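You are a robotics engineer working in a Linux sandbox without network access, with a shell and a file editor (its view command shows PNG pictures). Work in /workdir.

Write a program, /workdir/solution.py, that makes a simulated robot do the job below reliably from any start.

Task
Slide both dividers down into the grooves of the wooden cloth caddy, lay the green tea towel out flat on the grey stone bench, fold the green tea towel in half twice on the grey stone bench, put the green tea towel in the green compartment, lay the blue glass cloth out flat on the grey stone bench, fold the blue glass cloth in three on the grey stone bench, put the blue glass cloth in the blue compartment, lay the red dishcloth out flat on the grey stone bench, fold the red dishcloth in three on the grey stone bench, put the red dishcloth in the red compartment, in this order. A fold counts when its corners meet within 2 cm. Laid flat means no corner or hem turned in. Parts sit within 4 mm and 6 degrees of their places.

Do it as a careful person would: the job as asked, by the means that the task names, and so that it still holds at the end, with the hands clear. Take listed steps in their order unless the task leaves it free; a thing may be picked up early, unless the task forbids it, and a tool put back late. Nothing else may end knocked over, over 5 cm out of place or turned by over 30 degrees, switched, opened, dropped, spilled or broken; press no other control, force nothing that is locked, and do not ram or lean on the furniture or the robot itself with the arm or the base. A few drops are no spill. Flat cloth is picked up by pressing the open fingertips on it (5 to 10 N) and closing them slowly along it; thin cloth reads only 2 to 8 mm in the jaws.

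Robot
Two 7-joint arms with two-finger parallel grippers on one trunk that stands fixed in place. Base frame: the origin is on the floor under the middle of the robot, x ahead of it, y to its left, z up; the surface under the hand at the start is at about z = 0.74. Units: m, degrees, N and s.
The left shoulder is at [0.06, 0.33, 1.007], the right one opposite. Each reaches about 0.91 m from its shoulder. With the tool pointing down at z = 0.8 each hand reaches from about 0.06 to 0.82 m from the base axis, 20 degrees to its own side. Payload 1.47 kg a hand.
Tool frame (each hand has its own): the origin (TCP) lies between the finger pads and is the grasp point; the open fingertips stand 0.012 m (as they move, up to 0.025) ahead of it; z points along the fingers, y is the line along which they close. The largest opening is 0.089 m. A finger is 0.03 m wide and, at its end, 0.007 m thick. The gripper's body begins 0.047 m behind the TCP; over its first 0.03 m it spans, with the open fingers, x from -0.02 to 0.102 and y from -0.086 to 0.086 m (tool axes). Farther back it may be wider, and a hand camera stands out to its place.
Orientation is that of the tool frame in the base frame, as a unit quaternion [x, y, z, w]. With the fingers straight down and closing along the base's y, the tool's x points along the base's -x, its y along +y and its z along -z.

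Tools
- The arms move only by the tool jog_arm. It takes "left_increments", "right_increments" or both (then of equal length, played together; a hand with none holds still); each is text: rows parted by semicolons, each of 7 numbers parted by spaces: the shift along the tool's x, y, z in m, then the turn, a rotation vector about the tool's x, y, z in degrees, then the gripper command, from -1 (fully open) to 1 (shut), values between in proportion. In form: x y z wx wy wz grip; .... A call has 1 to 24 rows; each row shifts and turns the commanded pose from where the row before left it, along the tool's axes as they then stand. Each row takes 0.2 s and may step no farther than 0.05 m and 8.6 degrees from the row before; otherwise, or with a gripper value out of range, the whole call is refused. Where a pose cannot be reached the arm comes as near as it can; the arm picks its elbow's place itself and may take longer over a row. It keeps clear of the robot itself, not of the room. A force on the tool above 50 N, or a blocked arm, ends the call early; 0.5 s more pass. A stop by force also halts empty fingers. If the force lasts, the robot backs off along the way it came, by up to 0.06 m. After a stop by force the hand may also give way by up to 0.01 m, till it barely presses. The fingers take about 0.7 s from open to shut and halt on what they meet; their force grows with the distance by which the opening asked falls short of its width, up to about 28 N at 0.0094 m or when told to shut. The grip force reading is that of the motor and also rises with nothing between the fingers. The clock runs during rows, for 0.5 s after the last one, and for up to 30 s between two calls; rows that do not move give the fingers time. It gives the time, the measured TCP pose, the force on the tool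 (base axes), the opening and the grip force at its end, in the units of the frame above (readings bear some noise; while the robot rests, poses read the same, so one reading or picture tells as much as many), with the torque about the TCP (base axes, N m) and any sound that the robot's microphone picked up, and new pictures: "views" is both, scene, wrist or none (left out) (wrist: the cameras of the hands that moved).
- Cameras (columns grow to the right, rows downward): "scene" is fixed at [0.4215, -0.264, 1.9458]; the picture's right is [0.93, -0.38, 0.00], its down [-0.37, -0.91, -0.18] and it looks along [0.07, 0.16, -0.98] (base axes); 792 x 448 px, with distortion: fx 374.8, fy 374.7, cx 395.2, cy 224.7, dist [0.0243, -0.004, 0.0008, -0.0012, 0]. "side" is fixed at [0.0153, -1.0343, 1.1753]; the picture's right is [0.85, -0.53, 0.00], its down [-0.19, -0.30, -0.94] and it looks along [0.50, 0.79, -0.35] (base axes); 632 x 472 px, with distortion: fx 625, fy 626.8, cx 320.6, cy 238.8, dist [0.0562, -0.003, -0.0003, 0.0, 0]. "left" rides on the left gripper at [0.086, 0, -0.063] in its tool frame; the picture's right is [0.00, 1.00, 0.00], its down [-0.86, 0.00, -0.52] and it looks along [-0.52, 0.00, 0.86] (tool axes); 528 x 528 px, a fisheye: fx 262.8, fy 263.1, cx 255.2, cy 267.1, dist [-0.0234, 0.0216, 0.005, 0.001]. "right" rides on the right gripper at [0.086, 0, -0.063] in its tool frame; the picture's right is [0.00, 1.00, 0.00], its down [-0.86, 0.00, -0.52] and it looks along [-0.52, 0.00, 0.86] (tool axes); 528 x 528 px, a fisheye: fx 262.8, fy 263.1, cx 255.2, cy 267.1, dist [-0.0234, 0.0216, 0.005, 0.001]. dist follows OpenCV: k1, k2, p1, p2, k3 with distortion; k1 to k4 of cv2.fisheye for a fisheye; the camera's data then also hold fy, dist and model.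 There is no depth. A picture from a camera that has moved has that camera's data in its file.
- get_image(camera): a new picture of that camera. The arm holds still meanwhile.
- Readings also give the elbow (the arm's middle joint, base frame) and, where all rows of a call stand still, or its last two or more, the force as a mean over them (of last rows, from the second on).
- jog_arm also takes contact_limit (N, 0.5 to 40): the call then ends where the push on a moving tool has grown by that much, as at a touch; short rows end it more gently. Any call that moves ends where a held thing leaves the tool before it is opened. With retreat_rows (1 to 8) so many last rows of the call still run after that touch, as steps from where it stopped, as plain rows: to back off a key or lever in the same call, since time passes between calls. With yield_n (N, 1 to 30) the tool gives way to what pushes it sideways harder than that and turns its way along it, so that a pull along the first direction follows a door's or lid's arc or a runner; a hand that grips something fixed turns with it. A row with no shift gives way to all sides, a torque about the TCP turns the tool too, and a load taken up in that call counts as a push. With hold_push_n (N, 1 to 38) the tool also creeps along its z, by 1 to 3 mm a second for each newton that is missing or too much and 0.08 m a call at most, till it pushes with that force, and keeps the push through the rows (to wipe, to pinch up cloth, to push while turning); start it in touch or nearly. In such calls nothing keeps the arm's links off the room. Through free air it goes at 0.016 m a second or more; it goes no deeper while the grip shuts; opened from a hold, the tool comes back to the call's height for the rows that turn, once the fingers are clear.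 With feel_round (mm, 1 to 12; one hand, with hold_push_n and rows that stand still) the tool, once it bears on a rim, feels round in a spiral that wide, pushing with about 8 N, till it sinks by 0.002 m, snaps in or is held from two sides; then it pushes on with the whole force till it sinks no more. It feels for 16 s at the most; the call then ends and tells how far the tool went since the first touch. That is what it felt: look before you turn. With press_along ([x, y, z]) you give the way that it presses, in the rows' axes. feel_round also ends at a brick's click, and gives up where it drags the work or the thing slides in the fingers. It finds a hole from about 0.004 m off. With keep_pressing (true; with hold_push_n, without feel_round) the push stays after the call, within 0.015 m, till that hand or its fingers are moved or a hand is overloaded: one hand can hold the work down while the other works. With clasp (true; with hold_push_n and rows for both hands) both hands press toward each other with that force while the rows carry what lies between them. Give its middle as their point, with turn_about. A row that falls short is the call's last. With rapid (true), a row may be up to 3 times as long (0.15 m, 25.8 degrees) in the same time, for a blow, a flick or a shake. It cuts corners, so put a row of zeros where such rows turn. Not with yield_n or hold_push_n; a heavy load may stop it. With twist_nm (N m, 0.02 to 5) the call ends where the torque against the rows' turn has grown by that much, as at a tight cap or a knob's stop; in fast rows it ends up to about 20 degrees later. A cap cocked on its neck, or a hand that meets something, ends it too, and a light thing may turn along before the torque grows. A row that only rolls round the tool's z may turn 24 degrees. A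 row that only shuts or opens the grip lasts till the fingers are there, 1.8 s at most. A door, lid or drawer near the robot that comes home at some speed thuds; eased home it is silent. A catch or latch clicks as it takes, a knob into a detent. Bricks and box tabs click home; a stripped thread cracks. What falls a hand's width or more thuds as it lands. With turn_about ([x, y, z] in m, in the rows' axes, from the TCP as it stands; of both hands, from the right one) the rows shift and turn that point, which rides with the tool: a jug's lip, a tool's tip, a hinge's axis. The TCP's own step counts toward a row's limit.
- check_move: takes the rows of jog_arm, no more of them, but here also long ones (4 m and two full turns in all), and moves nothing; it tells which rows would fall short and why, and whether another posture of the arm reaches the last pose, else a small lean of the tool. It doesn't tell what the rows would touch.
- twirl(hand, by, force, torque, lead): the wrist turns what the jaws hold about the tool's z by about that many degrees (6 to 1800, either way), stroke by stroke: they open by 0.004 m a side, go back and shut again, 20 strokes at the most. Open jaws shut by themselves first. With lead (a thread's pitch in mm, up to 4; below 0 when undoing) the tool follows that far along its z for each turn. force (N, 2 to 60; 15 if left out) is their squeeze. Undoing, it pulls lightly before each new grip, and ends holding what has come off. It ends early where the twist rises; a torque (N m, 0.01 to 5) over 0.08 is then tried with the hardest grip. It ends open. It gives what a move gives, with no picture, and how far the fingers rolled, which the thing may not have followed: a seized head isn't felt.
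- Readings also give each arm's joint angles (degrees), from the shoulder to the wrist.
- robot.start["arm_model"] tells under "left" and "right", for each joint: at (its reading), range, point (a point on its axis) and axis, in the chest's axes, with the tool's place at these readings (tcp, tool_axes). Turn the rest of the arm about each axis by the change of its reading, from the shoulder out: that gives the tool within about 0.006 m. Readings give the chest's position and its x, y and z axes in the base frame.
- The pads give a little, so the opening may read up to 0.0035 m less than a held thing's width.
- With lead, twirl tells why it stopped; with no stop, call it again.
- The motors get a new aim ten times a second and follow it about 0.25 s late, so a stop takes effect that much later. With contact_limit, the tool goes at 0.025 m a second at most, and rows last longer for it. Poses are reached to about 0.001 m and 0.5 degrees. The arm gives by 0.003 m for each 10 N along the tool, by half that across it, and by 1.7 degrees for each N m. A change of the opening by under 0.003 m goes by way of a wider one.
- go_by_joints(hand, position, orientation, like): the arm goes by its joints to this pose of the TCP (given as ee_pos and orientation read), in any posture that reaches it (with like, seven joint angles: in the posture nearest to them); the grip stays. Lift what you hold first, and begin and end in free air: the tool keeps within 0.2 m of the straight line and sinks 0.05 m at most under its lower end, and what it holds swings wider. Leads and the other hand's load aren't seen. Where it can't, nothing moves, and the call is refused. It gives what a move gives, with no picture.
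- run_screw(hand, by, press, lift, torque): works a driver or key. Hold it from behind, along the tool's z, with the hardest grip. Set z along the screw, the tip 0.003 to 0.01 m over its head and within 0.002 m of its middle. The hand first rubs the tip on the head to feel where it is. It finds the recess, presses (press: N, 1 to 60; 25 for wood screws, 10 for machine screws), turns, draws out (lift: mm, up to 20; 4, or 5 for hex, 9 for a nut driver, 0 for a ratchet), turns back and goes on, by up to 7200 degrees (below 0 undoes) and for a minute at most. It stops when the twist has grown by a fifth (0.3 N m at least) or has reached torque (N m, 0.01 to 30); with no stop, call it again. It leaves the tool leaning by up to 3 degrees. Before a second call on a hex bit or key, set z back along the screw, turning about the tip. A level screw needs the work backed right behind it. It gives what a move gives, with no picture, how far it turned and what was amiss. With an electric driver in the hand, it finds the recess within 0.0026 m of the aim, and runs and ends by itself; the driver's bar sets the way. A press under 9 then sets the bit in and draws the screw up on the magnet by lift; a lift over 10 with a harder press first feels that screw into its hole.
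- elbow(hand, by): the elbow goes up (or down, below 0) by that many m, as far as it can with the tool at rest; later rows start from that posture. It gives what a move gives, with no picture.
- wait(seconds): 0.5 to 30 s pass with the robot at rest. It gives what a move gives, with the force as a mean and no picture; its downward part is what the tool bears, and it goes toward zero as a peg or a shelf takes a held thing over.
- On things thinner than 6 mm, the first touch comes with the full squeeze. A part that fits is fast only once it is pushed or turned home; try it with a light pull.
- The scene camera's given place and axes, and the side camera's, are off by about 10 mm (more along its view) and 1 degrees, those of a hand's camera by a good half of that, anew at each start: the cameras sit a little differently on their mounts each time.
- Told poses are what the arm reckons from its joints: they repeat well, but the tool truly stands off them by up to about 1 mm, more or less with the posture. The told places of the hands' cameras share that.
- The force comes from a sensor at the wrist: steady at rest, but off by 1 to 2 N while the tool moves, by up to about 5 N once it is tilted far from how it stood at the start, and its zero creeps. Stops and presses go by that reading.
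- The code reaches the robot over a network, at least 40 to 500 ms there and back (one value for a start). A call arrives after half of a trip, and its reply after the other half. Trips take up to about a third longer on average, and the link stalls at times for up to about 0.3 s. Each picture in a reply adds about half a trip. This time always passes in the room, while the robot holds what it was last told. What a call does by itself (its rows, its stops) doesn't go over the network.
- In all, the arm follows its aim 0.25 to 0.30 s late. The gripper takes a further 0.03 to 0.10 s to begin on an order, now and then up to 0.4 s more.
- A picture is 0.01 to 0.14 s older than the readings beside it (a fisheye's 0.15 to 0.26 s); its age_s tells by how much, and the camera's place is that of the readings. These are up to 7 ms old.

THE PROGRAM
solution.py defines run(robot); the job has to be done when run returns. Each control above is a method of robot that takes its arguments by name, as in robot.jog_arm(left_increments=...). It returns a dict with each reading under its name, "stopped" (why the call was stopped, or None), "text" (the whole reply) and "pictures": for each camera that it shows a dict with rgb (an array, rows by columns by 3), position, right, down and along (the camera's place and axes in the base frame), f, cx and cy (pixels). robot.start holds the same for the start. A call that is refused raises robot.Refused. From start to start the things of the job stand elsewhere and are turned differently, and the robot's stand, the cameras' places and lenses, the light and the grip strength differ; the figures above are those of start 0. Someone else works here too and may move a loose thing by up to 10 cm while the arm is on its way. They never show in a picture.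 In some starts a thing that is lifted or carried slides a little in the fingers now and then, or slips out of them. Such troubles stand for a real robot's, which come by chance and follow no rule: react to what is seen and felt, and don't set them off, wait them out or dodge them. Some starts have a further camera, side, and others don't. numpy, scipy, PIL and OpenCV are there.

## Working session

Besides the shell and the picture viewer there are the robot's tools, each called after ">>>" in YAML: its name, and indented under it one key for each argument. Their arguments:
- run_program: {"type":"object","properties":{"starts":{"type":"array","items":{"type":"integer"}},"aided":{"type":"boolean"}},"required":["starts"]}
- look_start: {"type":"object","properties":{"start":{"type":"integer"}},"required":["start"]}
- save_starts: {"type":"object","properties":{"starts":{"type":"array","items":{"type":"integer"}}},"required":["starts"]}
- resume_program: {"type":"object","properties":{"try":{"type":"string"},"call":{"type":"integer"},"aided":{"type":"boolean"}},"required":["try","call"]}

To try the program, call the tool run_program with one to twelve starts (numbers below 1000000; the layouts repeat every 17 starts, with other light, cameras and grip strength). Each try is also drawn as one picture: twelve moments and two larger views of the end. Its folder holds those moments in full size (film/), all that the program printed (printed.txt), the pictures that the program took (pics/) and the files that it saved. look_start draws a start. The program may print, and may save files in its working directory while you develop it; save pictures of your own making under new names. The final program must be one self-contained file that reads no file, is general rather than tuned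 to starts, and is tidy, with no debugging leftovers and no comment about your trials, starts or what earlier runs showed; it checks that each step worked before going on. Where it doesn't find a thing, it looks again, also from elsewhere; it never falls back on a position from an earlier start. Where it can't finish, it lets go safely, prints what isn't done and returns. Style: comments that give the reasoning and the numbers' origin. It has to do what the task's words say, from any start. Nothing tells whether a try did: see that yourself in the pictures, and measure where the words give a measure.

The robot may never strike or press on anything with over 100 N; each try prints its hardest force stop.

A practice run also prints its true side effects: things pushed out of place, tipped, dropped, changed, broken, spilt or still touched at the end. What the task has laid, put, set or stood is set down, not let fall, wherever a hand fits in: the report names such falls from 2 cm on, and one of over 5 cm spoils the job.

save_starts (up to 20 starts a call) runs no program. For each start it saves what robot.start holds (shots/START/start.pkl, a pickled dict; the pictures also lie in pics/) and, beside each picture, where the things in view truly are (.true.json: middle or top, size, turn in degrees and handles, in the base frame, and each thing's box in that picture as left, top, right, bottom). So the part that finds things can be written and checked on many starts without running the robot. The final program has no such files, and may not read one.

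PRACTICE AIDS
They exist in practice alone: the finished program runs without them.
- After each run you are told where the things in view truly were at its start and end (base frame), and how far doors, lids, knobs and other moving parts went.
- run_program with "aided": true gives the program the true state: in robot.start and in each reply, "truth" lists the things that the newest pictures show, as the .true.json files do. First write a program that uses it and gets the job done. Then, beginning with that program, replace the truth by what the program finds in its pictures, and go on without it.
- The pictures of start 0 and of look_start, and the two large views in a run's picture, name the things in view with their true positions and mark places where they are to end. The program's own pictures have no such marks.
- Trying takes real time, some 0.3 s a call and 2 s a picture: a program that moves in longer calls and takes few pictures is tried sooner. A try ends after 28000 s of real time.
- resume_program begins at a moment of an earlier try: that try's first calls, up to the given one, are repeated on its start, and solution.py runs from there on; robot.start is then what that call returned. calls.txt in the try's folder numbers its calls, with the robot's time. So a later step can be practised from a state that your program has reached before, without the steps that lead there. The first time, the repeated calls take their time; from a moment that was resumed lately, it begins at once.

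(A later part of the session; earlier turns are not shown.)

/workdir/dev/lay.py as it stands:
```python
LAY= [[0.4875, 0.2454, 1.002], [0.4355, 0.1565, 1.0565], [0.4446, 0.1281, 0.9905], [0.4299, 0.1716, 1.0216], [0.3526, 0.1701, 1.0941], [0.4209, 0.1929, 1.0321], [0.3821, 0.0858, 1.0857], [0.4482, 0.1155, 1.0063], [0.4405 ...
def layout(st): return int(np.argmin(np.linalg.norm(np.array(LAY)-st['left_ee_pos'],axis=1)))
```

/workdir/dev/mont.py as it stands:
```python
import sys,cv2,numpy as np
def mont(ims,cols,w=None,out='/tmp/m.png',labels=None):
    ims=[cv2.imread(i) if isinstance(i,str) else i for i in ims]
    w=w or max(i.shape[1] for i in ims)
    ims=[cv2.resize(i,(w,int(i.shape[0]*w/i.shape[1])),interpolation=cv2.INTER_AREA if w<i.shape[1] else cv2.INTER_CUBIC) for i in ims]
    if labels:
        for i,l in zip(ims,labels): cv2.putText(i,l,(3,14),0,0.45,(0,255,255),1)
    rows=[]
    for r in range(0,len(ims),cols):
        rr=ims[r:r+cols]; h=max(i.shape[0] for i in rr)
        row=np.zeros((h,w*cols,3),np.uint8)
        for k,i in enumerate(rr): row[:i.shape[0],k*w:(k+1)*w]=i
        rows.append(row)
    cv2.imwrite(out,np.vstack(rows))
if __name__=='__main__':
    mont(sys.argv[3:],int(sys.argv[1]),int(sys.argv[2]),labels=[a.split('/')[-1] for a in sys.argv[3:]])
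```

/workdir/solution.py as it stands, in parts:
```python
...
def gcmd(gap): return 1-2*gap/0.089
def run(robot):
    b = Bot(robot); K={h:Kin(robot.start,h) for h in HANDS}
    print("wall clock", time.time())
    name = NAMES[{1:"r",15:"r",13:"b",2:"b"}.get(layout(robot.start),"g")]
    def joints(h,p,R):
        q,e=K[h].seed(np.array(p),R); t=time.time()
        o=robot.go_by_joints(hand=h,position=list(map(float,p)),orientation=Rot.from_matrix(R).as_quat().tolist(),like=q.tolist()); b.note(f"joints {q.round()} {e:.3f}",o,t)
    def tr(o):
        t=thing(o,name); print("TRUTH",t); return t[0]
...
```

View /tmp/m.png

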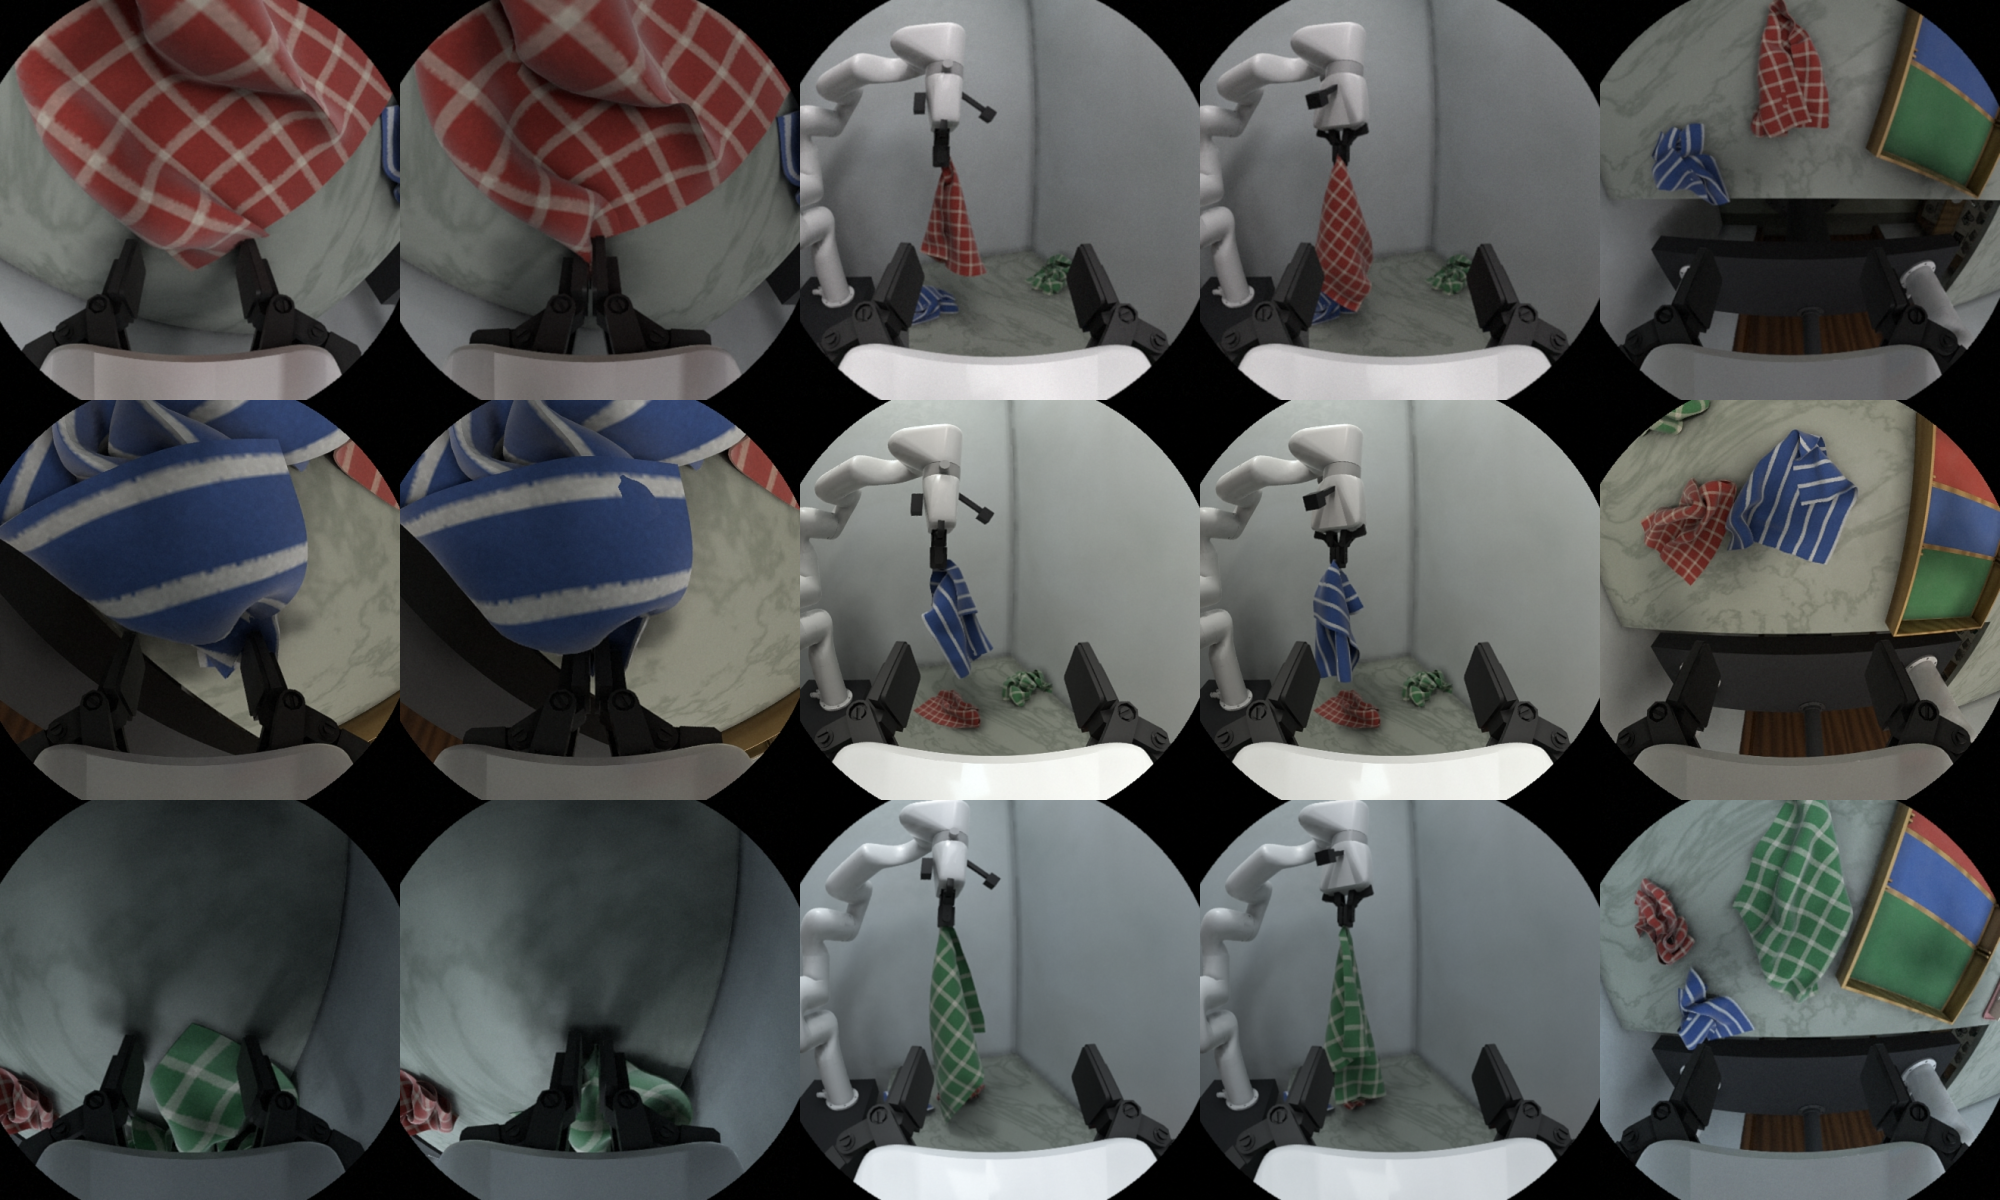

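```bash
cd /workdir/dev && mkdir -p src
cat > src/a_motion.py <<'EOF'
import cv2
import numpy as np
from scipy import ndimage
from scipy.optimize import least_squares
from scipy.spatial.transform import Rotation

HANDS = ("left", "right")
OTHER = {"left": "right", "right": "left"}
SIDE = {"left": 1.0, "right": -1.0}
FULL_GAP = 0.089
UP = np.array([0.0, 0.0, 1.0])


class Trouble(Exception):
    """A step went wrong in a way that calls for a new look and a new attempt."""


# ---------------------------------------------------------------- geometry

def norm(v):
    return float(np.linalg.norm(v))


def unit(v):
    return np.asarray(v, float) / max(norm(v), 1e-9)


def heading(deg):
    return np.array([np.cos(np.radians(deg)), np.sin(np.radians(deg))])


def bearing(v):
    return float(np.degrees(np.arctan2(v[1], v[0])))


def across(v):
    return np.array([-v[1], v[0]])


def wrap(deg, period=360.0):
    return (deg + period / 2) % period - period / 2


def at(xy, z):
    """Plan positions (one or many) lifted to the height z."""
    xy = np.asarray(xy, float)[..., :2]
    return np.concatenate([xy, np.broadcast_to(z, xy.shape[:-1])[..., None]], axis=-1)


def turned(rotvec_deg):
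    return Rotation.from_rotvec(rotvec_deg, degrees=True).as_matrix()


def tool_axes(yaw, lean=(0.0, 0.0)):
    """Fingers down, turned by yaw, then swung |lean| degrees toward the plan direction lean.

    The camera then looks toward heading(yaw) and the jaws close across that direction.
    """
    return turned([lean[1], -lean[0], 0]) @ turned([0, 0, yaw]) @ np.diag([-1.0, 1.0, -1.0])


def tip_length(gap):
    """Fingertips ahead of the TCP: an arc from 25 mm (shut) to 12 mm (open), per the data sheet."""
    return 0.025 - 0.013 * (gap / FULL_GAP) ** 2.6


class Pose:
    """Where a hand is or shall go. yaw is not wrapped, so that it also tells the way round."""

    def __init__(self, p, yaw, lean=(0.0, 0.0), gap=0.0):
        self.p, self.yaw = np.array(p, float), float(yaw)
        self.lean, self.gap = np.array(lean, float), float(gap)

    def but(self, **changes):
        return Pose(**{**vars(self), **changes})

    def shifted(self, by):
        return self.but(p=self.p + by)

    def toward(self, goal, part):
        return Pose(**{k: v + (vars(goal)[k] - v) * part for k, v in vars(self).items()})

    @property
    def axes(self):
        return tool_axes(self.yaw, self.lean)

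    @property
    def tip(self):
        return self.p + self.axes[:, 2] * tip_length(self.gap)


def tip_pose(tip, yaw, lean=(0.0, 0.0), gap=0.0):
    """The pose that brings the point between the fingertips to tip."""
    return Pose(np.asarray(tip) - tool_axes(yaw, lean)[:, 2] * tip_length(gap), yaw, lean, gap)


# ---------------------------------------------------------------- arms

class Arms:
    """Turns poses in the base frame into rows of jog_arm, and keeps the newest readings."""

    def __init__(self, robot):
        self.robot, self.read = robot, robot.start
        chest = np.array(self.read["chest position"])
        model = robot.start["arm_model"]
        self.shoulder = {h: chest + model[h]["point"][0] for h in HANDS}
        self.asked_gap = {h: FULL_GAP for h in HANDS}

    def gap(self, hand):
        return self.read[hand + "_finger_gap"]

    def force(self, hand):
        return np.array(self.read[hand + "_contact_force"])

    def axes(self, hand):
        return Rotation.from_quat(self.read[hand + "_orientation"]).as_matrix()

    def pose(self, hand):
        p, axes = np.array(self.read[hand + "_ee_pos"]), self.axes(hand)
        lean = unit(axes[:2, 2]) * np.degrees(np.arctan2(norm(axes[:2, 2]), -axes[2, 2]))
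        yaw = bearing(-(turned([lean[1], -lean[0], 0]).T @ axes)[:, 0])
        by_wrist = self.middle_yaw(hand, p) + self.read[hand + "_joint angles"][6]
        return Pose(p, by_wrist + wrap(yaw - by_wrist), lean, self.asked_gap[hand])

    def middle_yaw(self, hand, p):
        """The yaw at which the last joint stands mid-range; it turns 175 degrees either way."""
        return bearing(np.asarray(p)[:2] - self.shoulder[hand][:2]) + 180

    def yaws(self, hand, p, yaw, period=180.0, slack=25.0):
        """All yaws equal to this one, up to period, that leave the last joint some slack."""
        middle = self.middle_yaw(hand, p)
        options = middle + wrap(yaw - middle, period) + period * np.arange(-2, 3)
        return [float(y) for y in options if abs(y - middle) <= 175 - slack]

    def stretch(self, hand, pose):
        """Distance from shoulder to wrist. By arm_model the arm spans 0.644 m when straight, and
        the wrist lies 0.247 m behind the TCP and 0.076 m off the tool's axis, on the near side."""
        along = pose.axes[:, 2]
        out = pose.p - 0.247 * along - self.shoulder[hand]
        radial = unit(at(out, 0.0))
        return norm(out - 0.076 * unit(np.cross(along, np.cross(UP, radial))))

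    def reaches(self, hand, pose):
        return 0.16 < self.stretch(hand, pose) < 0.632

    def within_reach(self, hand, pose):
        """The pose, leaning outward about the fingertips no more than the arm needs."""
        outward = heading(self.middle_yaw(hand, pose.p) - 180)
        for degrees in range(0, 56, 2):
            option = tip_pose(pose.tip, pose.yaw, pose.lean + outward * degrees, pose.gap)
            if self.stretch(hand, option) < 0.625:
                break
        return option

    def play(self, rows, **options):
        """rows: for each hand a list of (shift, turn, opening) in tool axes."""
        text = {h + "_increments": "; ".join(
            " ".join(f"{v:.5f}" for v in (*shift, *turn, np.clip(1 - 2 * gap / FULL_GAP, -1, 1)))
            for shift, turn, gap in rows[h]) for h in rows}
        self.read = self.robot.jog_arm(**text, **options)
        for hand in rows:
            self.asked_gap[hand] = rows[hand][-1][2]
        return self.read["stopped"]

    def move(self, *waypoints, speed=0.24, **options):
        """Go through waypoints ({hand: Pose}) in straight lines. Tells whether a touch ended it."""
        hands = [h for h in HANDS if any(h in w for w in waypoints)]
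        track = [{h: self.pose(h) for h in hands}]
        for waypoint in waypoints:
            start = track[-1]
            goal = {**start, **waypoint}
            # A row lasts 0.2 s and may hold 0.05 m and 8.6 degrees.
            count = max(max(norm(goal[h].p - start[h].p) / (0.2 * speed),
                            (abs(goal[h].yaw - start[h].yaw) + norm(goal[h].lean - start[h].lean)) / 8.3)
                        for h in hands)
            count = max(1, int(np.ceil(count)))
            track += [{h: start[h].toward(goal[h], (i + 1) / count) for h in hands} for i in range(count)]
        for first in range(0, len(track) - 1, 24):
            part = track[first:first + 25]
            rows = {h: [(a[h].axes.T @ (b[h].p - a[h].p),
                         Rotation.from_matrix(a[h].axes.T @ b[h].axes).as_rotvec(degrees=True), b[h].gap)
                        for a, b in zip(part, part[1:])] for h in hands}
            stopped = self.play(rows, **options)
            if stopped and "contact_limit" in options:
                return True
            if stopped:
                raise Trouble(stopped)
        return False

    def go(self, hand, *poses, **options):
        return self.move(*({hand: pose} for pose in poses), **options)

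    def set_gap(self, gaps):
        self.play({h: [(np.zeros(3), np.zeros(3), gap)] for h, gap in gaps.items()})
EOF
cat > devlog.py <<'EOF'

# ======== development logger (never in the final build)
import time, pickle, traceback
np.set_printoptions(precision=4, suppress=True, linewidth=200)
class Dev:
    def __init__(s): s.f = None
    def open(s, robot):
        s.r = robot; s.start = robot.start; s.Refused = robot.Refused; s.n = 0; s.f = open("log.txt", "w"); s.t0 = time.time()
        s.truth = {}; s.last = robot.start; s.focus = None
        if "arm_model" not in s.start:
            s.start = dict(robot.wait(seconds=0.5)); s.last = s.start
            s.start["arm_model"] = {"left": {"point": [[.06, .33, 0]]}, "right": {"point": [[.06, -.33, 0]]}}
        s.keep(s.start)
    def log(s, *a):
        if s.f: print(*a, file=s.f, flush=True)
        else: print(*a)
    def img(s, name, rgb):
        if s.f: cv2.imwrite(f"d{s.n:04d}_{name}.jpg", np.ascontiguousarray(np.clip(rgb, 0, 255).astype(np.uint8)[..., ::-1]))
    def keep(s, out):
        seen = {}
        for t in out.get("truth") or []: seen.setdefault(t["name"], []).append(t)
        s.truth.update(seen); s.seen = seen
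        for cam, p in (out.get("pictures") or {}).items():
            q = dict(p); q["rgb"] = cv2.imencode(".jpg", p["rgb"][..., ::-1], [cv2.IMWRITE_JPEG_QUALITY, 97, cv2.IMWRITE_JPEG_SAMPLING_FACTOR, cv2.IMWRITE_JPEG_SAMPLING_FACTOR_444])[1]
            pickle.dump({"pic": q, "read": {k: v for k, v in s.last.items() if k not in ("pictures", "text", "truth")}, "truth": seen}, open(f"p{s.n:04d}_{cam}.pkl", "wb"))
    def cloth(s, colour):
        return [t for k, v in s.truth.items() for t in v if k.startswith(colour) and "own_corners" in t][0]
    def __getattr__(s, name):
        f = getattr(s.r, name)
        def call(**kw):
            t = time.time(); out = f(**kw); s.n += 1
            if "left_ee_pos" in out: s.last = out
            s.keep(out); L = s.last
            k = {a: (b.count(";") + 1 if a.endswith("increments") else b) for a, b in kw.items()}
            s.log(f"#{s.n} {name} {k} real {time.time()-t:.0f}/{time.time()-s.t0:.0f} sim {L['time_s']}" + (f" STOP {out['stopped']}" if out.get("stopped") else ""))
            for h in HANDS:
                if name != "check_move" and (h + "_increments" in kw or kw.get("hand") == h):
                    s.log("     ", h[0], L[h+"_ee_pos"], "F", L[h+"_contact_force"], "T", L[h+"_wrist_torque"], "gap", L[h+"_finger_gap"], L[h+"_finger_force"], "elb", np.round(L[h+"_elbow"], 2), np.round(L[h+"_joint angles"]).astype(int))
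            for line in out["text"].split("\n"):
                if not line.startswith(("left_", "right_", "time_s", "chest", "taken", "stopped")) and "joints allow" not in line: s.log("      !", line)
            if out.get("pictures") and s.focus:
                for k, v in s.seen.items():
                    if k.startswith(s.focus) and "own_corners" in v[0]: s.log("      TRUE", v[0]["own_corners"], "open", v[0]["lies_open"], "top", v[0]["top_z"], {a: b for a, b in v[0].items() if a not in ("name", "own_corners", "lies_open", "top_z", "corners")})
            return out
        return call
DEV = Dev()
def run(robot):
    DEV.open(robot)
    try: main(DEV)
    except Exception:
        DEV.log(traceback.format_exc()); print(traceback.format_exc()[-400:])
EOF
cat > build.py <<'EOF'
import sys,glob,re,os
os.chdir('/workdir/dev')
src="\n\n".join(open(f).read() for f in sorted(glob.glob('src/*.py')))
if '--final' in sys.argv:
    src="\n".join(l for l in src.split("\n") if not l.rstrip().endswith('#DEV'))
else:
    src=src.replace("def run(robot)","def main(robot)")+open('devlog.py').read()+open('lay.py').read()
    open('lib.py','w').write(src)
    if '--lib' in sys.argv: sys.exit()
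    for f in sys.argv[1:]: src+="\n"+open(f).read()
compile(src,'solution.py','exec')
open('/workdir/solution.py','w').write(src)
EOF
cat > e3.py <<'EOF'
def main(robot):
    A=Arms(robot); T=DEV.truth
    cad=T["wooden cloth caddy"][0]; c=np.array(cad["centre"][:2])
    m=A.middle_yaw("right",c)
    for d,z in ((130,1.0),(20,0.93),(-100,0.96)):
        d=d*np.sign(A.pose("right").yaw-m) if d==130 else d
        if abs(d)==130: sg=np.sign(d)
        else: d*=sg
        A.go("right",A.within_reach("right",Pose(at(c+0.04*heading(m+d),z),m+d,gap=FULL_GAP))); robot.get_image(camera="right")
    # close views of one groove
    e=heading(cad["yaw"]); n=across(e); e=e*np.sign(e@[1,.3])
    g=c+n*0.029+e*0.146
    y=A.yaws("right",g,bearing(e),360,0)
    y=y[0] if y else None
    if y is None or abs(y-m)>160: e=-e; g=c+n*0.029+e*0.146; y=A.yaws("right",g,bearing(e),360,0)[0]
    A.go("right",Pose(at(g+e*0.07,0.9),y,gap=FULL_GAP),Pose(at(g+e*0.07,0.81),y,gap=FULL_GAP)); robot.get_image(camera="right")
    A.go("right",Pose(at(g+e*0.03+n*0.04,0.81),y,gap=FULL_GAP)); robot.get_image(camera="right")
    dv=T["caddy divider"][0]; p=np.array(dv["centre"][:2])
    A.go("right",A.pose("right").shifted(UP*.1),Pose(at(p,0.92),180+dv["yaw"],gap=FULL_GAP)); robot.get_image(camera="right")
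    A.go("right",Pose(at(p,0.86),180+dv["yaw"],gap=0.03)); robot.get_image(camera="right")
    A.go("left",A.within_reach("left",Pose(at(c+[-0.03,0.17],0.98),270,gap=FULL_GAP))); robot.get_image(camera="left")
    A.go("left",A.within_reach("left",Pose(at(c+[-0.05,0.15],0.95),180,gap=FULL_GAP))); robot.get_image(camera="left")
    A.go("left",Pose([.42,.28,1.08],90,gap=FULL_GAP)); robot.get_image(camera="left")
    robot.get_image(camera="scene")
EOF
python3 build.py e3.py
```

```text
(no output)
```

>>> run_program:
  starts: [0,2,11,15]
  aided: true

```text
start 0: the program ran to its end; ended at 29 s after 21 calls; force stops 0; side effects: none; picture: runs/004_start0/film.png
truly, at the start (base frame, m): wooden cloth caddy middle [0.546, -0.203, 0.765], turned -163.0 degrees; caddy divider middle [0.486, -0.534, 0.766], turned -7.0 degrees; caddy divider middle [0.48, -0.578, 0.766], turned -7.0 degrees; green tea towel middle [0.763, 0.301, 0.764], its own corners [[0.704, 0.357, 0.743], [0.692, 0.221, 0.741], [0.823, 0.194, 0.78], [0.837, 0.417, 0.741]], 24% lying open; grey stone bench top [0.562, -0.4, 0.74], turned -90.0 degrees; green compartment top [0.58, -0.317, 0.745], turned -163.0 degrees; blue glass cloth middle [0.341, 0.208, 0.757], its own corners [[0.416, 0.229, 0.741], [0.42, 0.175, 0.761], [0.259, 0.141, 0.732], [0.378, 0.173, 0.763]], 28% lying open; blue compartment top [0.538, -0.175, 0.745], turned -163.0 degrees; red dishcloth middle [0.529, 0.288, 0.757], its own corners [[0.539, 0.296, 0.741], [0.503, 0.258, 0.741], [0.513, 0.356, 0.755], [0.588, 0.328, 0.741]], 21% lying open; red compartment top [0.504, -0.061, 0.745], turned -163.0 degrees
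truly, at the end (base frame, m): wooden cloth caddy middle [0.546, -0.203, 0.765], turned -163.0 degrees; caddy divider middle [0.486, -0.534, 0.766], turned -7.0 degrees; caddy divider middle [0.48, -0.578, 0.766], turned -7.0 degrees; green tea towel middle [0.763, 0.301, 0.764], its own corners [[0.704, 0.357, 0.743], [0.692, 0.221, 0.741], [0.823, 0.194, 0.78], [0.837, 0.417, 0.741]], 24% lying open; grey stone bench top [0.562, -0.4, 0.74], turned -90.0 degrees; green compartment top [0.58, -0.317, 0.745], turned -163.0 degrees; blue glass cloth middle [0.341, 0.208, 0.757], its own corners [[0.416, 0.229, 0.741], [0.42, 0.175, 0.761], [0.259, 0.141, 0.732], [0.378, 0.173, 0.763]], 28% lying open; blue compartment top [0.538, -0.175, 0.745], turned -163.0 degrees; red dishcloth middle [0.529, 0.288, 0.757], its own corners [[0.539, 0.296, 0.741], [0.503, 0.258, 0.741], [0.513, 0.356, 0.755], [0.588, 0.328, 0.741]], 21% lying open; red compartment top [0.504, -0.061, 0.745], turned -163.0 degrees
^^^^^^^^^^^^^^
  File "solution.py", line 191, in go
    return self.move(*({hand: pose} for pose in poses), **options)
           ~~~~~~~~~^^^^^^^^^^^^^^^^^^^^^^^^^^^^^^^^^^^^^^^^^^^^^^
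  File "solution.py", line 187, in move
    raise Trouble(stopped)
<run_path>.Trouble: stopped in row 11 (left hand): the arm was blocked (forearm on something outside); the commanded pose is now the measured one

start 2: the program ran to its end; ended at 25 s after 23 calls; force stops 0; side effects: none; picture: runs/004_start2/film.png
truly, at the start (base frame, m): wooden cloth caddy middle [0.461, -0.295, 0.765], turned 90.0 degrees; caddy divider middle [0.52, -0.55, 0.766], turned 12.0 degrees; caddy divider middle [0.529, -0.593, 0.766], turned 12.0 degrees; green tea towel middle [0.717, 0.273, 0.762], its own corners [[0.648, 0.321, 0.743], [0.676, 0.197, 0.741], [0.795, 0.207, 0.742], [0.762, 0.397, 0.741]], 23% lying open; grey stone bench top [0.512, -0.4, 0.74], turned -90.0 degrees; green compartment top [0.342, -0.295, 0.745], turned 90.0 degrees; blue glass cloth middle [0.308, 0.249, 0.758], its own corners [[0.37, 0.306, 0.741], [0.386, 0.256, 0.747], [0.249, 0.162, 0.741], [0.334, 0.256, 0.772]], 26% lying open; blue compartment top [0.49, -0.295, 0.745], turned 90.0 degrees; red dishcloth middle [0.471, 0.232, 0.755], its own corners [[0.48, 0.26, 0.741], [0.53, 0.171, 0.759], [0.366, 0.251, 0.779], [0.49, 0.352, 0.741]], 38% lying open; red compartment top [0.609, -0.296, 0.745], turned 90.0 degrees
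truly, at the end (base frame, m): wooden cloth caddy middle [0.461, -0.295, 0.765], turned 90.0 degrees; caddy divider middle [0.52, -0.55, 0.766], turned 12.0 degrees; caddy divider middle [0.529, -0.593, 0.766], turned 12.0 degrees; green tea towel middle [0.717, 0.273, 0.762], its own corners [[0.648, 0.321, 0.743], [0.676, 0.197, 0.741], [0.795, 0.207, 0.742], [0.762, 0.397, 0.741]], 23% lying open; grey stone bench top [0.512, -0.4, 0.74], turned -90.0 degrees; green compartment top [0.342, -0.295, 0.745], turned 90.0 degrees; blue glass cloth middle [0.308, 0.249, 0.758], its own corners [[0.37, 0.306, 0.741], [0.386, 0.256, 0.747], [0.249, 0.162, 0.741], [0.334, 0.256, 0.772]], 26% lying open; blue compartment top [0.49, -0.295, 0.745], turned 90.0 degrees; red dishcloth middle [0.471, 0.232, 0.755], its own corners [[0.48, 0.26, 0.741], [0.53, 0.171, 0.759], [0.366, 0.251, 0.779], [0.49, 0.352, 0.741]], 38% lying open; red compartment top [0.609, -0.296, 0.745], turned 90.0 degrees

start 11: the program ran to its end; ended at 25 s after 25 calls; force stops 0; side effects: none; picture: runs/004_start11/film.png
truly, at the start (base frame, m): wooden cloth caddy middle [0.618, -0.291, 0.765], turned -90.0 degrees; caddy divider middle [0.547, -0.499, 0.766], turned -1.0 degrees; caddy divider middle [0.547, -0.543, 0.766], turned -1.0 degrees; green tea towel middle [0.804, 0.331, 0.766], its own corners [[0.748, 0.381, 0.751], [0.775, 0.25, 0.741], [0.856, 0.322, 0.79], [0.812, 0.484, 0.742]], 23% lying open; grey stone bench top [0.612, -0.35, 0.74], turned -90.0 degrees; green compartment top [0.737, -0.292, 0.745], turned -90.0 degrees; blue glass cloth middle [0.391, 0.319, 0.758], its own corners [[0.465, 0.354, 0.741], [0.493, 0.304, 0.754], [0.314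, 0.243, 0.734], [0.399, 0.318, 0.783]], 28% lying open; blue compartment top [0.59, -0.291, 0.745], turned -90.0 degrees; red dishcloth middle [0.579, 0.338, 0.757], its own corners [[0.589, 0.346, 0.741], [0.553, 0.308, 0.741], [0.563, 0.406, 0.755], [0.638, 0.378, 0.741]], 21% lying open; red compartment top [0.471, -0.291, 0.745], turned -90.0 degrees; pink tray middle [0.547, -0.521, 0.749], turned -91.0 degrees
truly, at the end (base frame, m): wooden cloth caddy middle [0.618, -0.291, 0.765], turned -90.0 degrees; caddy divider middle [0.547, -0.499, 0.766], turned -1.0 degrees; caddy divider middle [0.547, -0.543, 0.766], turned -1.0 degrees; green tea towel middle [0.804, 0.331, 0.766], its own corners [[0.748, 0.381, 0.751], [0.775, 0.25, 0.741], [0.856, 0.322, 0.79], [0.812, 0.484, 0.742]], 23% lying open; grey stone bench top [0.612, -0.35, 0.74], turned -90.0 degrees; green compartment top [0.737, -0.292, 0.745], turned -90.0 degrees; blue glass cloth middle [0.391, 0.319, 0.758], its own corners [[0.465, 0.354, 0.741], [0.493, 0.304, 0.754], [0.314, 0.243, 0.734], [0.399, 0.318, 0.783]], 28% lying open; blue compartment top [0.59, -0.291, 0.745], turned -90.0 degrees; red dishcloth middle [0.579, 0.338, 0.757], its own corners [[0.589, 0.346, 0.741], [0.553, 0.308, 0.741], [0.563, 0.406, 0.755], [0.638, 0.378, 0.741]], 21% lying open; red compartment top [0.471, -0.291, 0.745], turned -90.0 degrees; pink tray middle [0.547, -0.521, 0.749], turned -91.0 degrees

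start 15: the program ran to its end; ended at 30 s after 23 calls; force stops 0; side effects: none; picture: runs/004_start15/film.png
truly, at the start (base frame, m): wooden cloth caddy middle [0.64, -0.311, 0.765], turned -82.0 degrees; caddy divider middle [0.51, -0.553, 0.766], turned 0.0 degrees; caddy divider middle [0.51, -0.597, 0.766], turned 0.0 degrees; green tea towel middle [0.818, 0.333, 0.761], its own corners [[0.72, 0.327, 0.741], [0.796, 0.243, 0.744], [0.845, 0.403, 0.788], [0.794, 0.469, 0.741]], 25% lying open; grey stone bench top [0.612, -0.4, 0.74], turned -90.0 degrees; green compartment top [0.758, -0.294, 0.745], turned -82.0 degrees; blue glass cloth middle [0.383, 0.23, 0.759], its own corners [[0.444, 0.271, 0.741], [0.47, 0.24, 0.753], [0.314, 0.137, 0.742], [0.428, 0.216, 0.769]], 25% lying open; blue compartment top [0.612, -0.316, 0.745], turned -82.0 degrees; red dishcloth middle [0.572, 0.242, 0.754], its own corners [[0.575, 0.26, 0.741], [0.637, 0.157, 0.751], [0.512, 0.173, 0.741], [0.542, 0.369, 0.741]], 40% lying open; red compartment top [0.494, -0.333, 0.745], turned -82.0 degrees
truly, at the end (base frame, m): wooden cloth caddy middle [0.64, -0.311, 0.765], turned -82.0 degrees; caddy divider middle [0.51, -0.553, 0.766], turned 0.0 degrees; caddy divider middle [0.51, -0.597, 0.766], turned 0.0 degrees; green tea towel middle [0.818, 0.333, 0.761], its own corners [[0.72, 0.327, 0.741], [0.796, 0.243, 0.744], [0.845, 0.403, 0.788], [0.794, 0.469, 0.741]], 25% lying open; grey stone bench top [0.612, -0.4, 0.74], turned -90.0 degrees; green compartment top [0.758, -0.294, 0.745], turned -82.0 degrees; blue glass cloth middle [0.383, 0.23, 0.759], its own corners [[0.444, 0.271, 0.741], [0.47, 0.24, 0.753], [0.314, 0.137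, 0.742], [0.428, 0.216, 0.769]], 25% lying open; blue compartment top [0.612, -0.316, 0.745], turned -82.0 degrees; red dishcloth middle [0.572, 0.242, 0.754], its own corners [[0.575, 0.26, 0.741], [0.637, 0.157, 0.751], [0.512, 0.173, 0.741], [0.542, 0.369, 0.741]], 40% lying open; red compartment top [0.494, -0.333, 0.745], turned -82.0 degrees; pink tray middle [0.51, -0.575, 0.749], turned -90.0 degrees
```

```bash
cd /workdir/runs; grep -v get_image 004_start0/log.txt | cut -c1-200 | grep -v "^  File\|^    [a-zA-Z~]" | sed 's/F \[.*gap/gap/' | head -40; cd 004_start15; python3 /workdir/dev/mont.py 4 480 $(ls pics/*.png | tail -n +5)
```

```text
#1 jog_arm {'right_increments': 8} real 3/3 sim 3.2
      r [0.5505, -0.1716, 1.006] gap 0.0887 0.1 elb [ 0.33 -0.45  1.04] [ 149  -90  -52   95  -87  128 -175]
      ! right hand out of reach, approached as far as the arm can: row 8 (row 8: joint 7 at its end (1 is at the shoulder); short by 0.014 m and 5.0 degrees)
#3 jog_arm {'right_increments': 14} real 1/5 sim 5.2
      r [0.5509, -0.1705, 1.0062] gap 0.0887 0.1 elb [ 0.33 -0.45  1.04] [ 149  -90  -52   94  -87  128 -175]
      ! right hand out of reach, approached as far as the arm can: row 1 (row 1: joint 7 at its end (1 is at the shoulder); short by 0.007 m and 8.0 degrees)
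#5 jog_arm {'right_increments': 24} real 1/8 sim 6.6
      r [0.5509, -0.1705, 1.0062] gap 0.0887 0.1 elb [ 0.33 -0.45  1.04] [ 149  -90  -52   94  -87  128 -175]
      ! right hand out of reach, approached as far as the arm can: row 1 (row 1: joint 7 at its end (1 is at the shoulder); short by 0.003 m and 8.0 degrees)
#6 jog_arm {'right_increments': 5} real 1/9 sim 7.6
      r [0.5509, -0.1705, 1.0062] gap 0.0887 0.1 elb [ 0.33 -0.45  1.04] [ 149  -90  -52   94  -87  128 -175]
      ! right hand out of reach, approached as far as the arm can: row 1 (row 1: joint 7 at its end (1 is at the shoulder); short by 0.003 m and 8.0 degrees)
#8 jog_arm {'right_increments': 19} real 1/11 sim 8.9
      r [0.5503, -0.1725, 1.0042] gap 0.0887 0.0 elb [ 0.33 -0.44  1.03] [ 150  -92  -50   95  -88  130 -176]
      ! right hand out of reach, approached as far as the arm can: row 1 (row 1: joint 7 at its end (1 is at the shoulder); short by 0.014 m and 8.0 degrees)
#10 jog_arm {'right_increments': 17} real 1/13 sim 10.2
      r [0.5501, -0.1719, 1.0046] gap 0.0887 0.0 elb [ 0.33 -0.44  1.03] [ 150  -92  -50   95  -88  130 -175]
      ! right hand out of reach, approached as far as the arm can: row 1 (row 1: joint 7 at its end (1 is at the shoulder); short by 0.017 m and 8.0 degrees)
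#12 jog_arm {'right_increments': 17} real 1/15 sim 11.5
      r [0.5495, -0.1727, 1.024] gap 0.0887 0.0 elb [ 0.33 -0.44  1.05] [ 150  -88  -50   92  -86  130 -175]
      ! right hand out of reach, approached as far as the arm can: row 1 (row 1: joint 7 at its end (1 is at the shoulder); short by 0.013 m and 1.0 degrees)
#14 jog_arm {'right_increments': 14} real 1/17 sim 13.5
      r [0.5501, -0.1749, 1.0231] gap 0.0847 0.0 elb [ 0.34 -0.44  1.04] [ 151  -90  -48   92  -88  132 -175]
      ! right hand out of reach, approached as far as the arm can: row 1 (row 1: joint 7 at its end (1 is at the shoulder); short by 0.026 m and 8.0 degrees)
#16 jog_arm {'left_increments': 24} real 4/22 sim 19.5
      l [0.5091, 0.0439, 0.9855] gap 0.0887 0.0 elb [0.12 0.22 1.27] [ 81  19 -56  99  16  71  38]
#17 jog_arm {'left_increments': 9} real 2/24 sim 22.0
      l [0.5173, -0.0323, 0.9787] gap 0.0887 0.1 elb [0.13 0.14 1.23] [ 83  36 -62  85  32  78 110]
#19 jog_arm {'left_increments': 11} real 2/28 sim 25.4
      l [0.4955, -0.0531, 0.9505] gap 0.0887 0.1 elb [0.13 0.17 1.25] [ 77  29 -46  90  22  70  28]
#21 jog_arm {'left_increments': 11} real 2/31 sim 29.3 STOP stopped in row 11 (left hand): the arm was blocked (forearm on something outside); the commanded pose is now the measured one
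      l [0.4361, 0.208, 1.0493] gap 0.0887 0.1 elb [0.07 0.43 1.29] [ 74 -26 -46 120 -19  79 -36]
      ! the left forearm leant on something, up to 25 N
      ! stops so far: 1
Traceback (most recent call last):
<run_path>.Trouble: stopped in row 11 (left hand): the arm was blocked (forearm on something outside); the commanded pose is now the measured one
```

View /tmp/m.png

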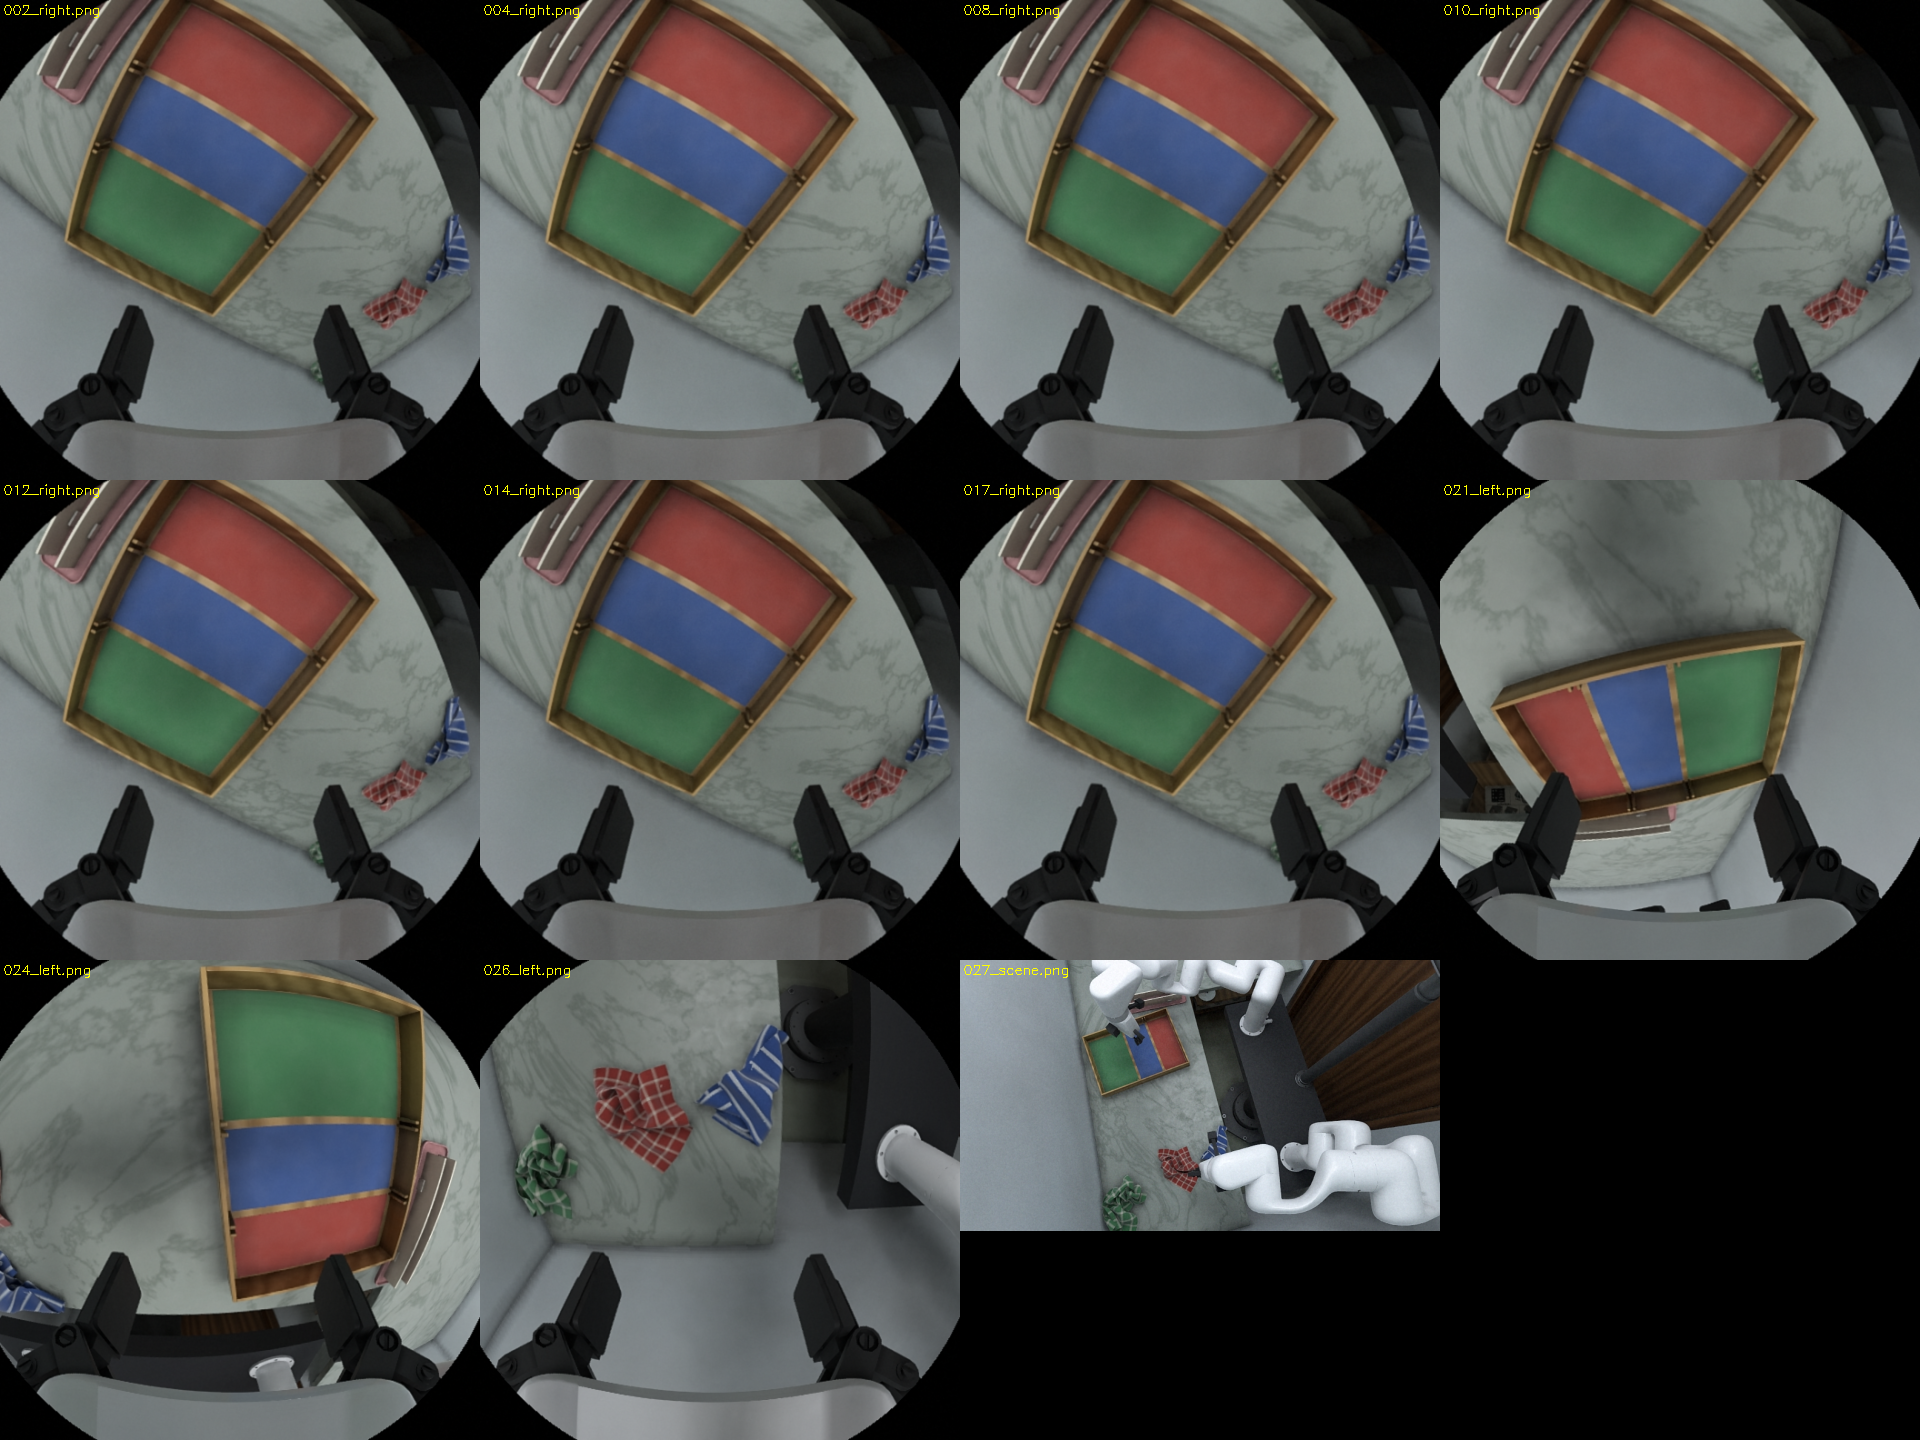

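```bash
cd /workdir/dev && python3 - <<'EOF'
p='src/a_motion.py'; s=open(p).read()
s=s.replace('''        self.asked_gap = {h: FULL_GAP for h in HANDS}
''','''        self.first_axis = {h: model[h]["axis"][0][2] for h in HANDS}
        self.asked_gap = {h: FULL_GAP for h in HANDS}
''')
s+='''
    def swing(self, hand, pose):
        """Go there through free air and arrive with the elbow upright, where it clears the walls.
        Straight moves let the elbow wander, so every cycle of work holds one of these."""
        middle = self.middle_yaw(hand, pose.p)
        upright = [(middle - 180) * self.first_axis[hand], 10.0, 0.0, 100.0, 0.0, 80.0, pose.yaw - middle]
        try:
            self.read = self.robot.go_by_joints(hand=hand, position=pose.p.tolist(), like=upright,
                                                orientation=Rotation.from_matrix(pose.axes).as_quat().tolist())
        except self.robot.Refused as e:  #DEV
            DEV.log("SWING REFUSED", e); self.go(hand, pose.but(gap=self.asked_gap[hand]))  #DEV
        except self.robot.Refused:
            self.go(hand, pose.but(gap=self.asked_gap[hand]))
        if self.read["stopped"]:
            raise Trouble(self.read["stopped"])
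'''
open(p,'w').write(s)
p='devlog.py'; s=open(p).read()
s=s.replace('{"point": [[.06, .33, 0]]}','{"point": [[.06, .33, 0]], "axis": [[0, 0, -1]]}').replace('{"point": [[.06, -.33, 0]]}','{"point": [[.06, -.33, 0]], "axis": [[0, 0, 1]]}')
open(p,'w').write(s)
p='e3.py'; s=open(p).read()
s=s.replace('''        d=d*np.sign(A.pose("right").yaw-m) if d==130 else d
        if abs(d)==130: sg=np.sign(d)
        else: d*=sg
        A.go(''','''        d=-d
        A.swing(''').replace('''    m=A.middle''','''    A.swing("left",Pose([.42,.28,1.08],90,gap=FULL_GAP)); robot.get_image(camera="left")
    m=A.middle''').replace('''    A.go("left",Pose([.42,.28,1.08],90,gap=FULL_GAP)); robot.get_image(camera="left")
''','')
open(p,'w').write(s)
EOF
python3 build.py e3.py
```

```text
(no output)
```

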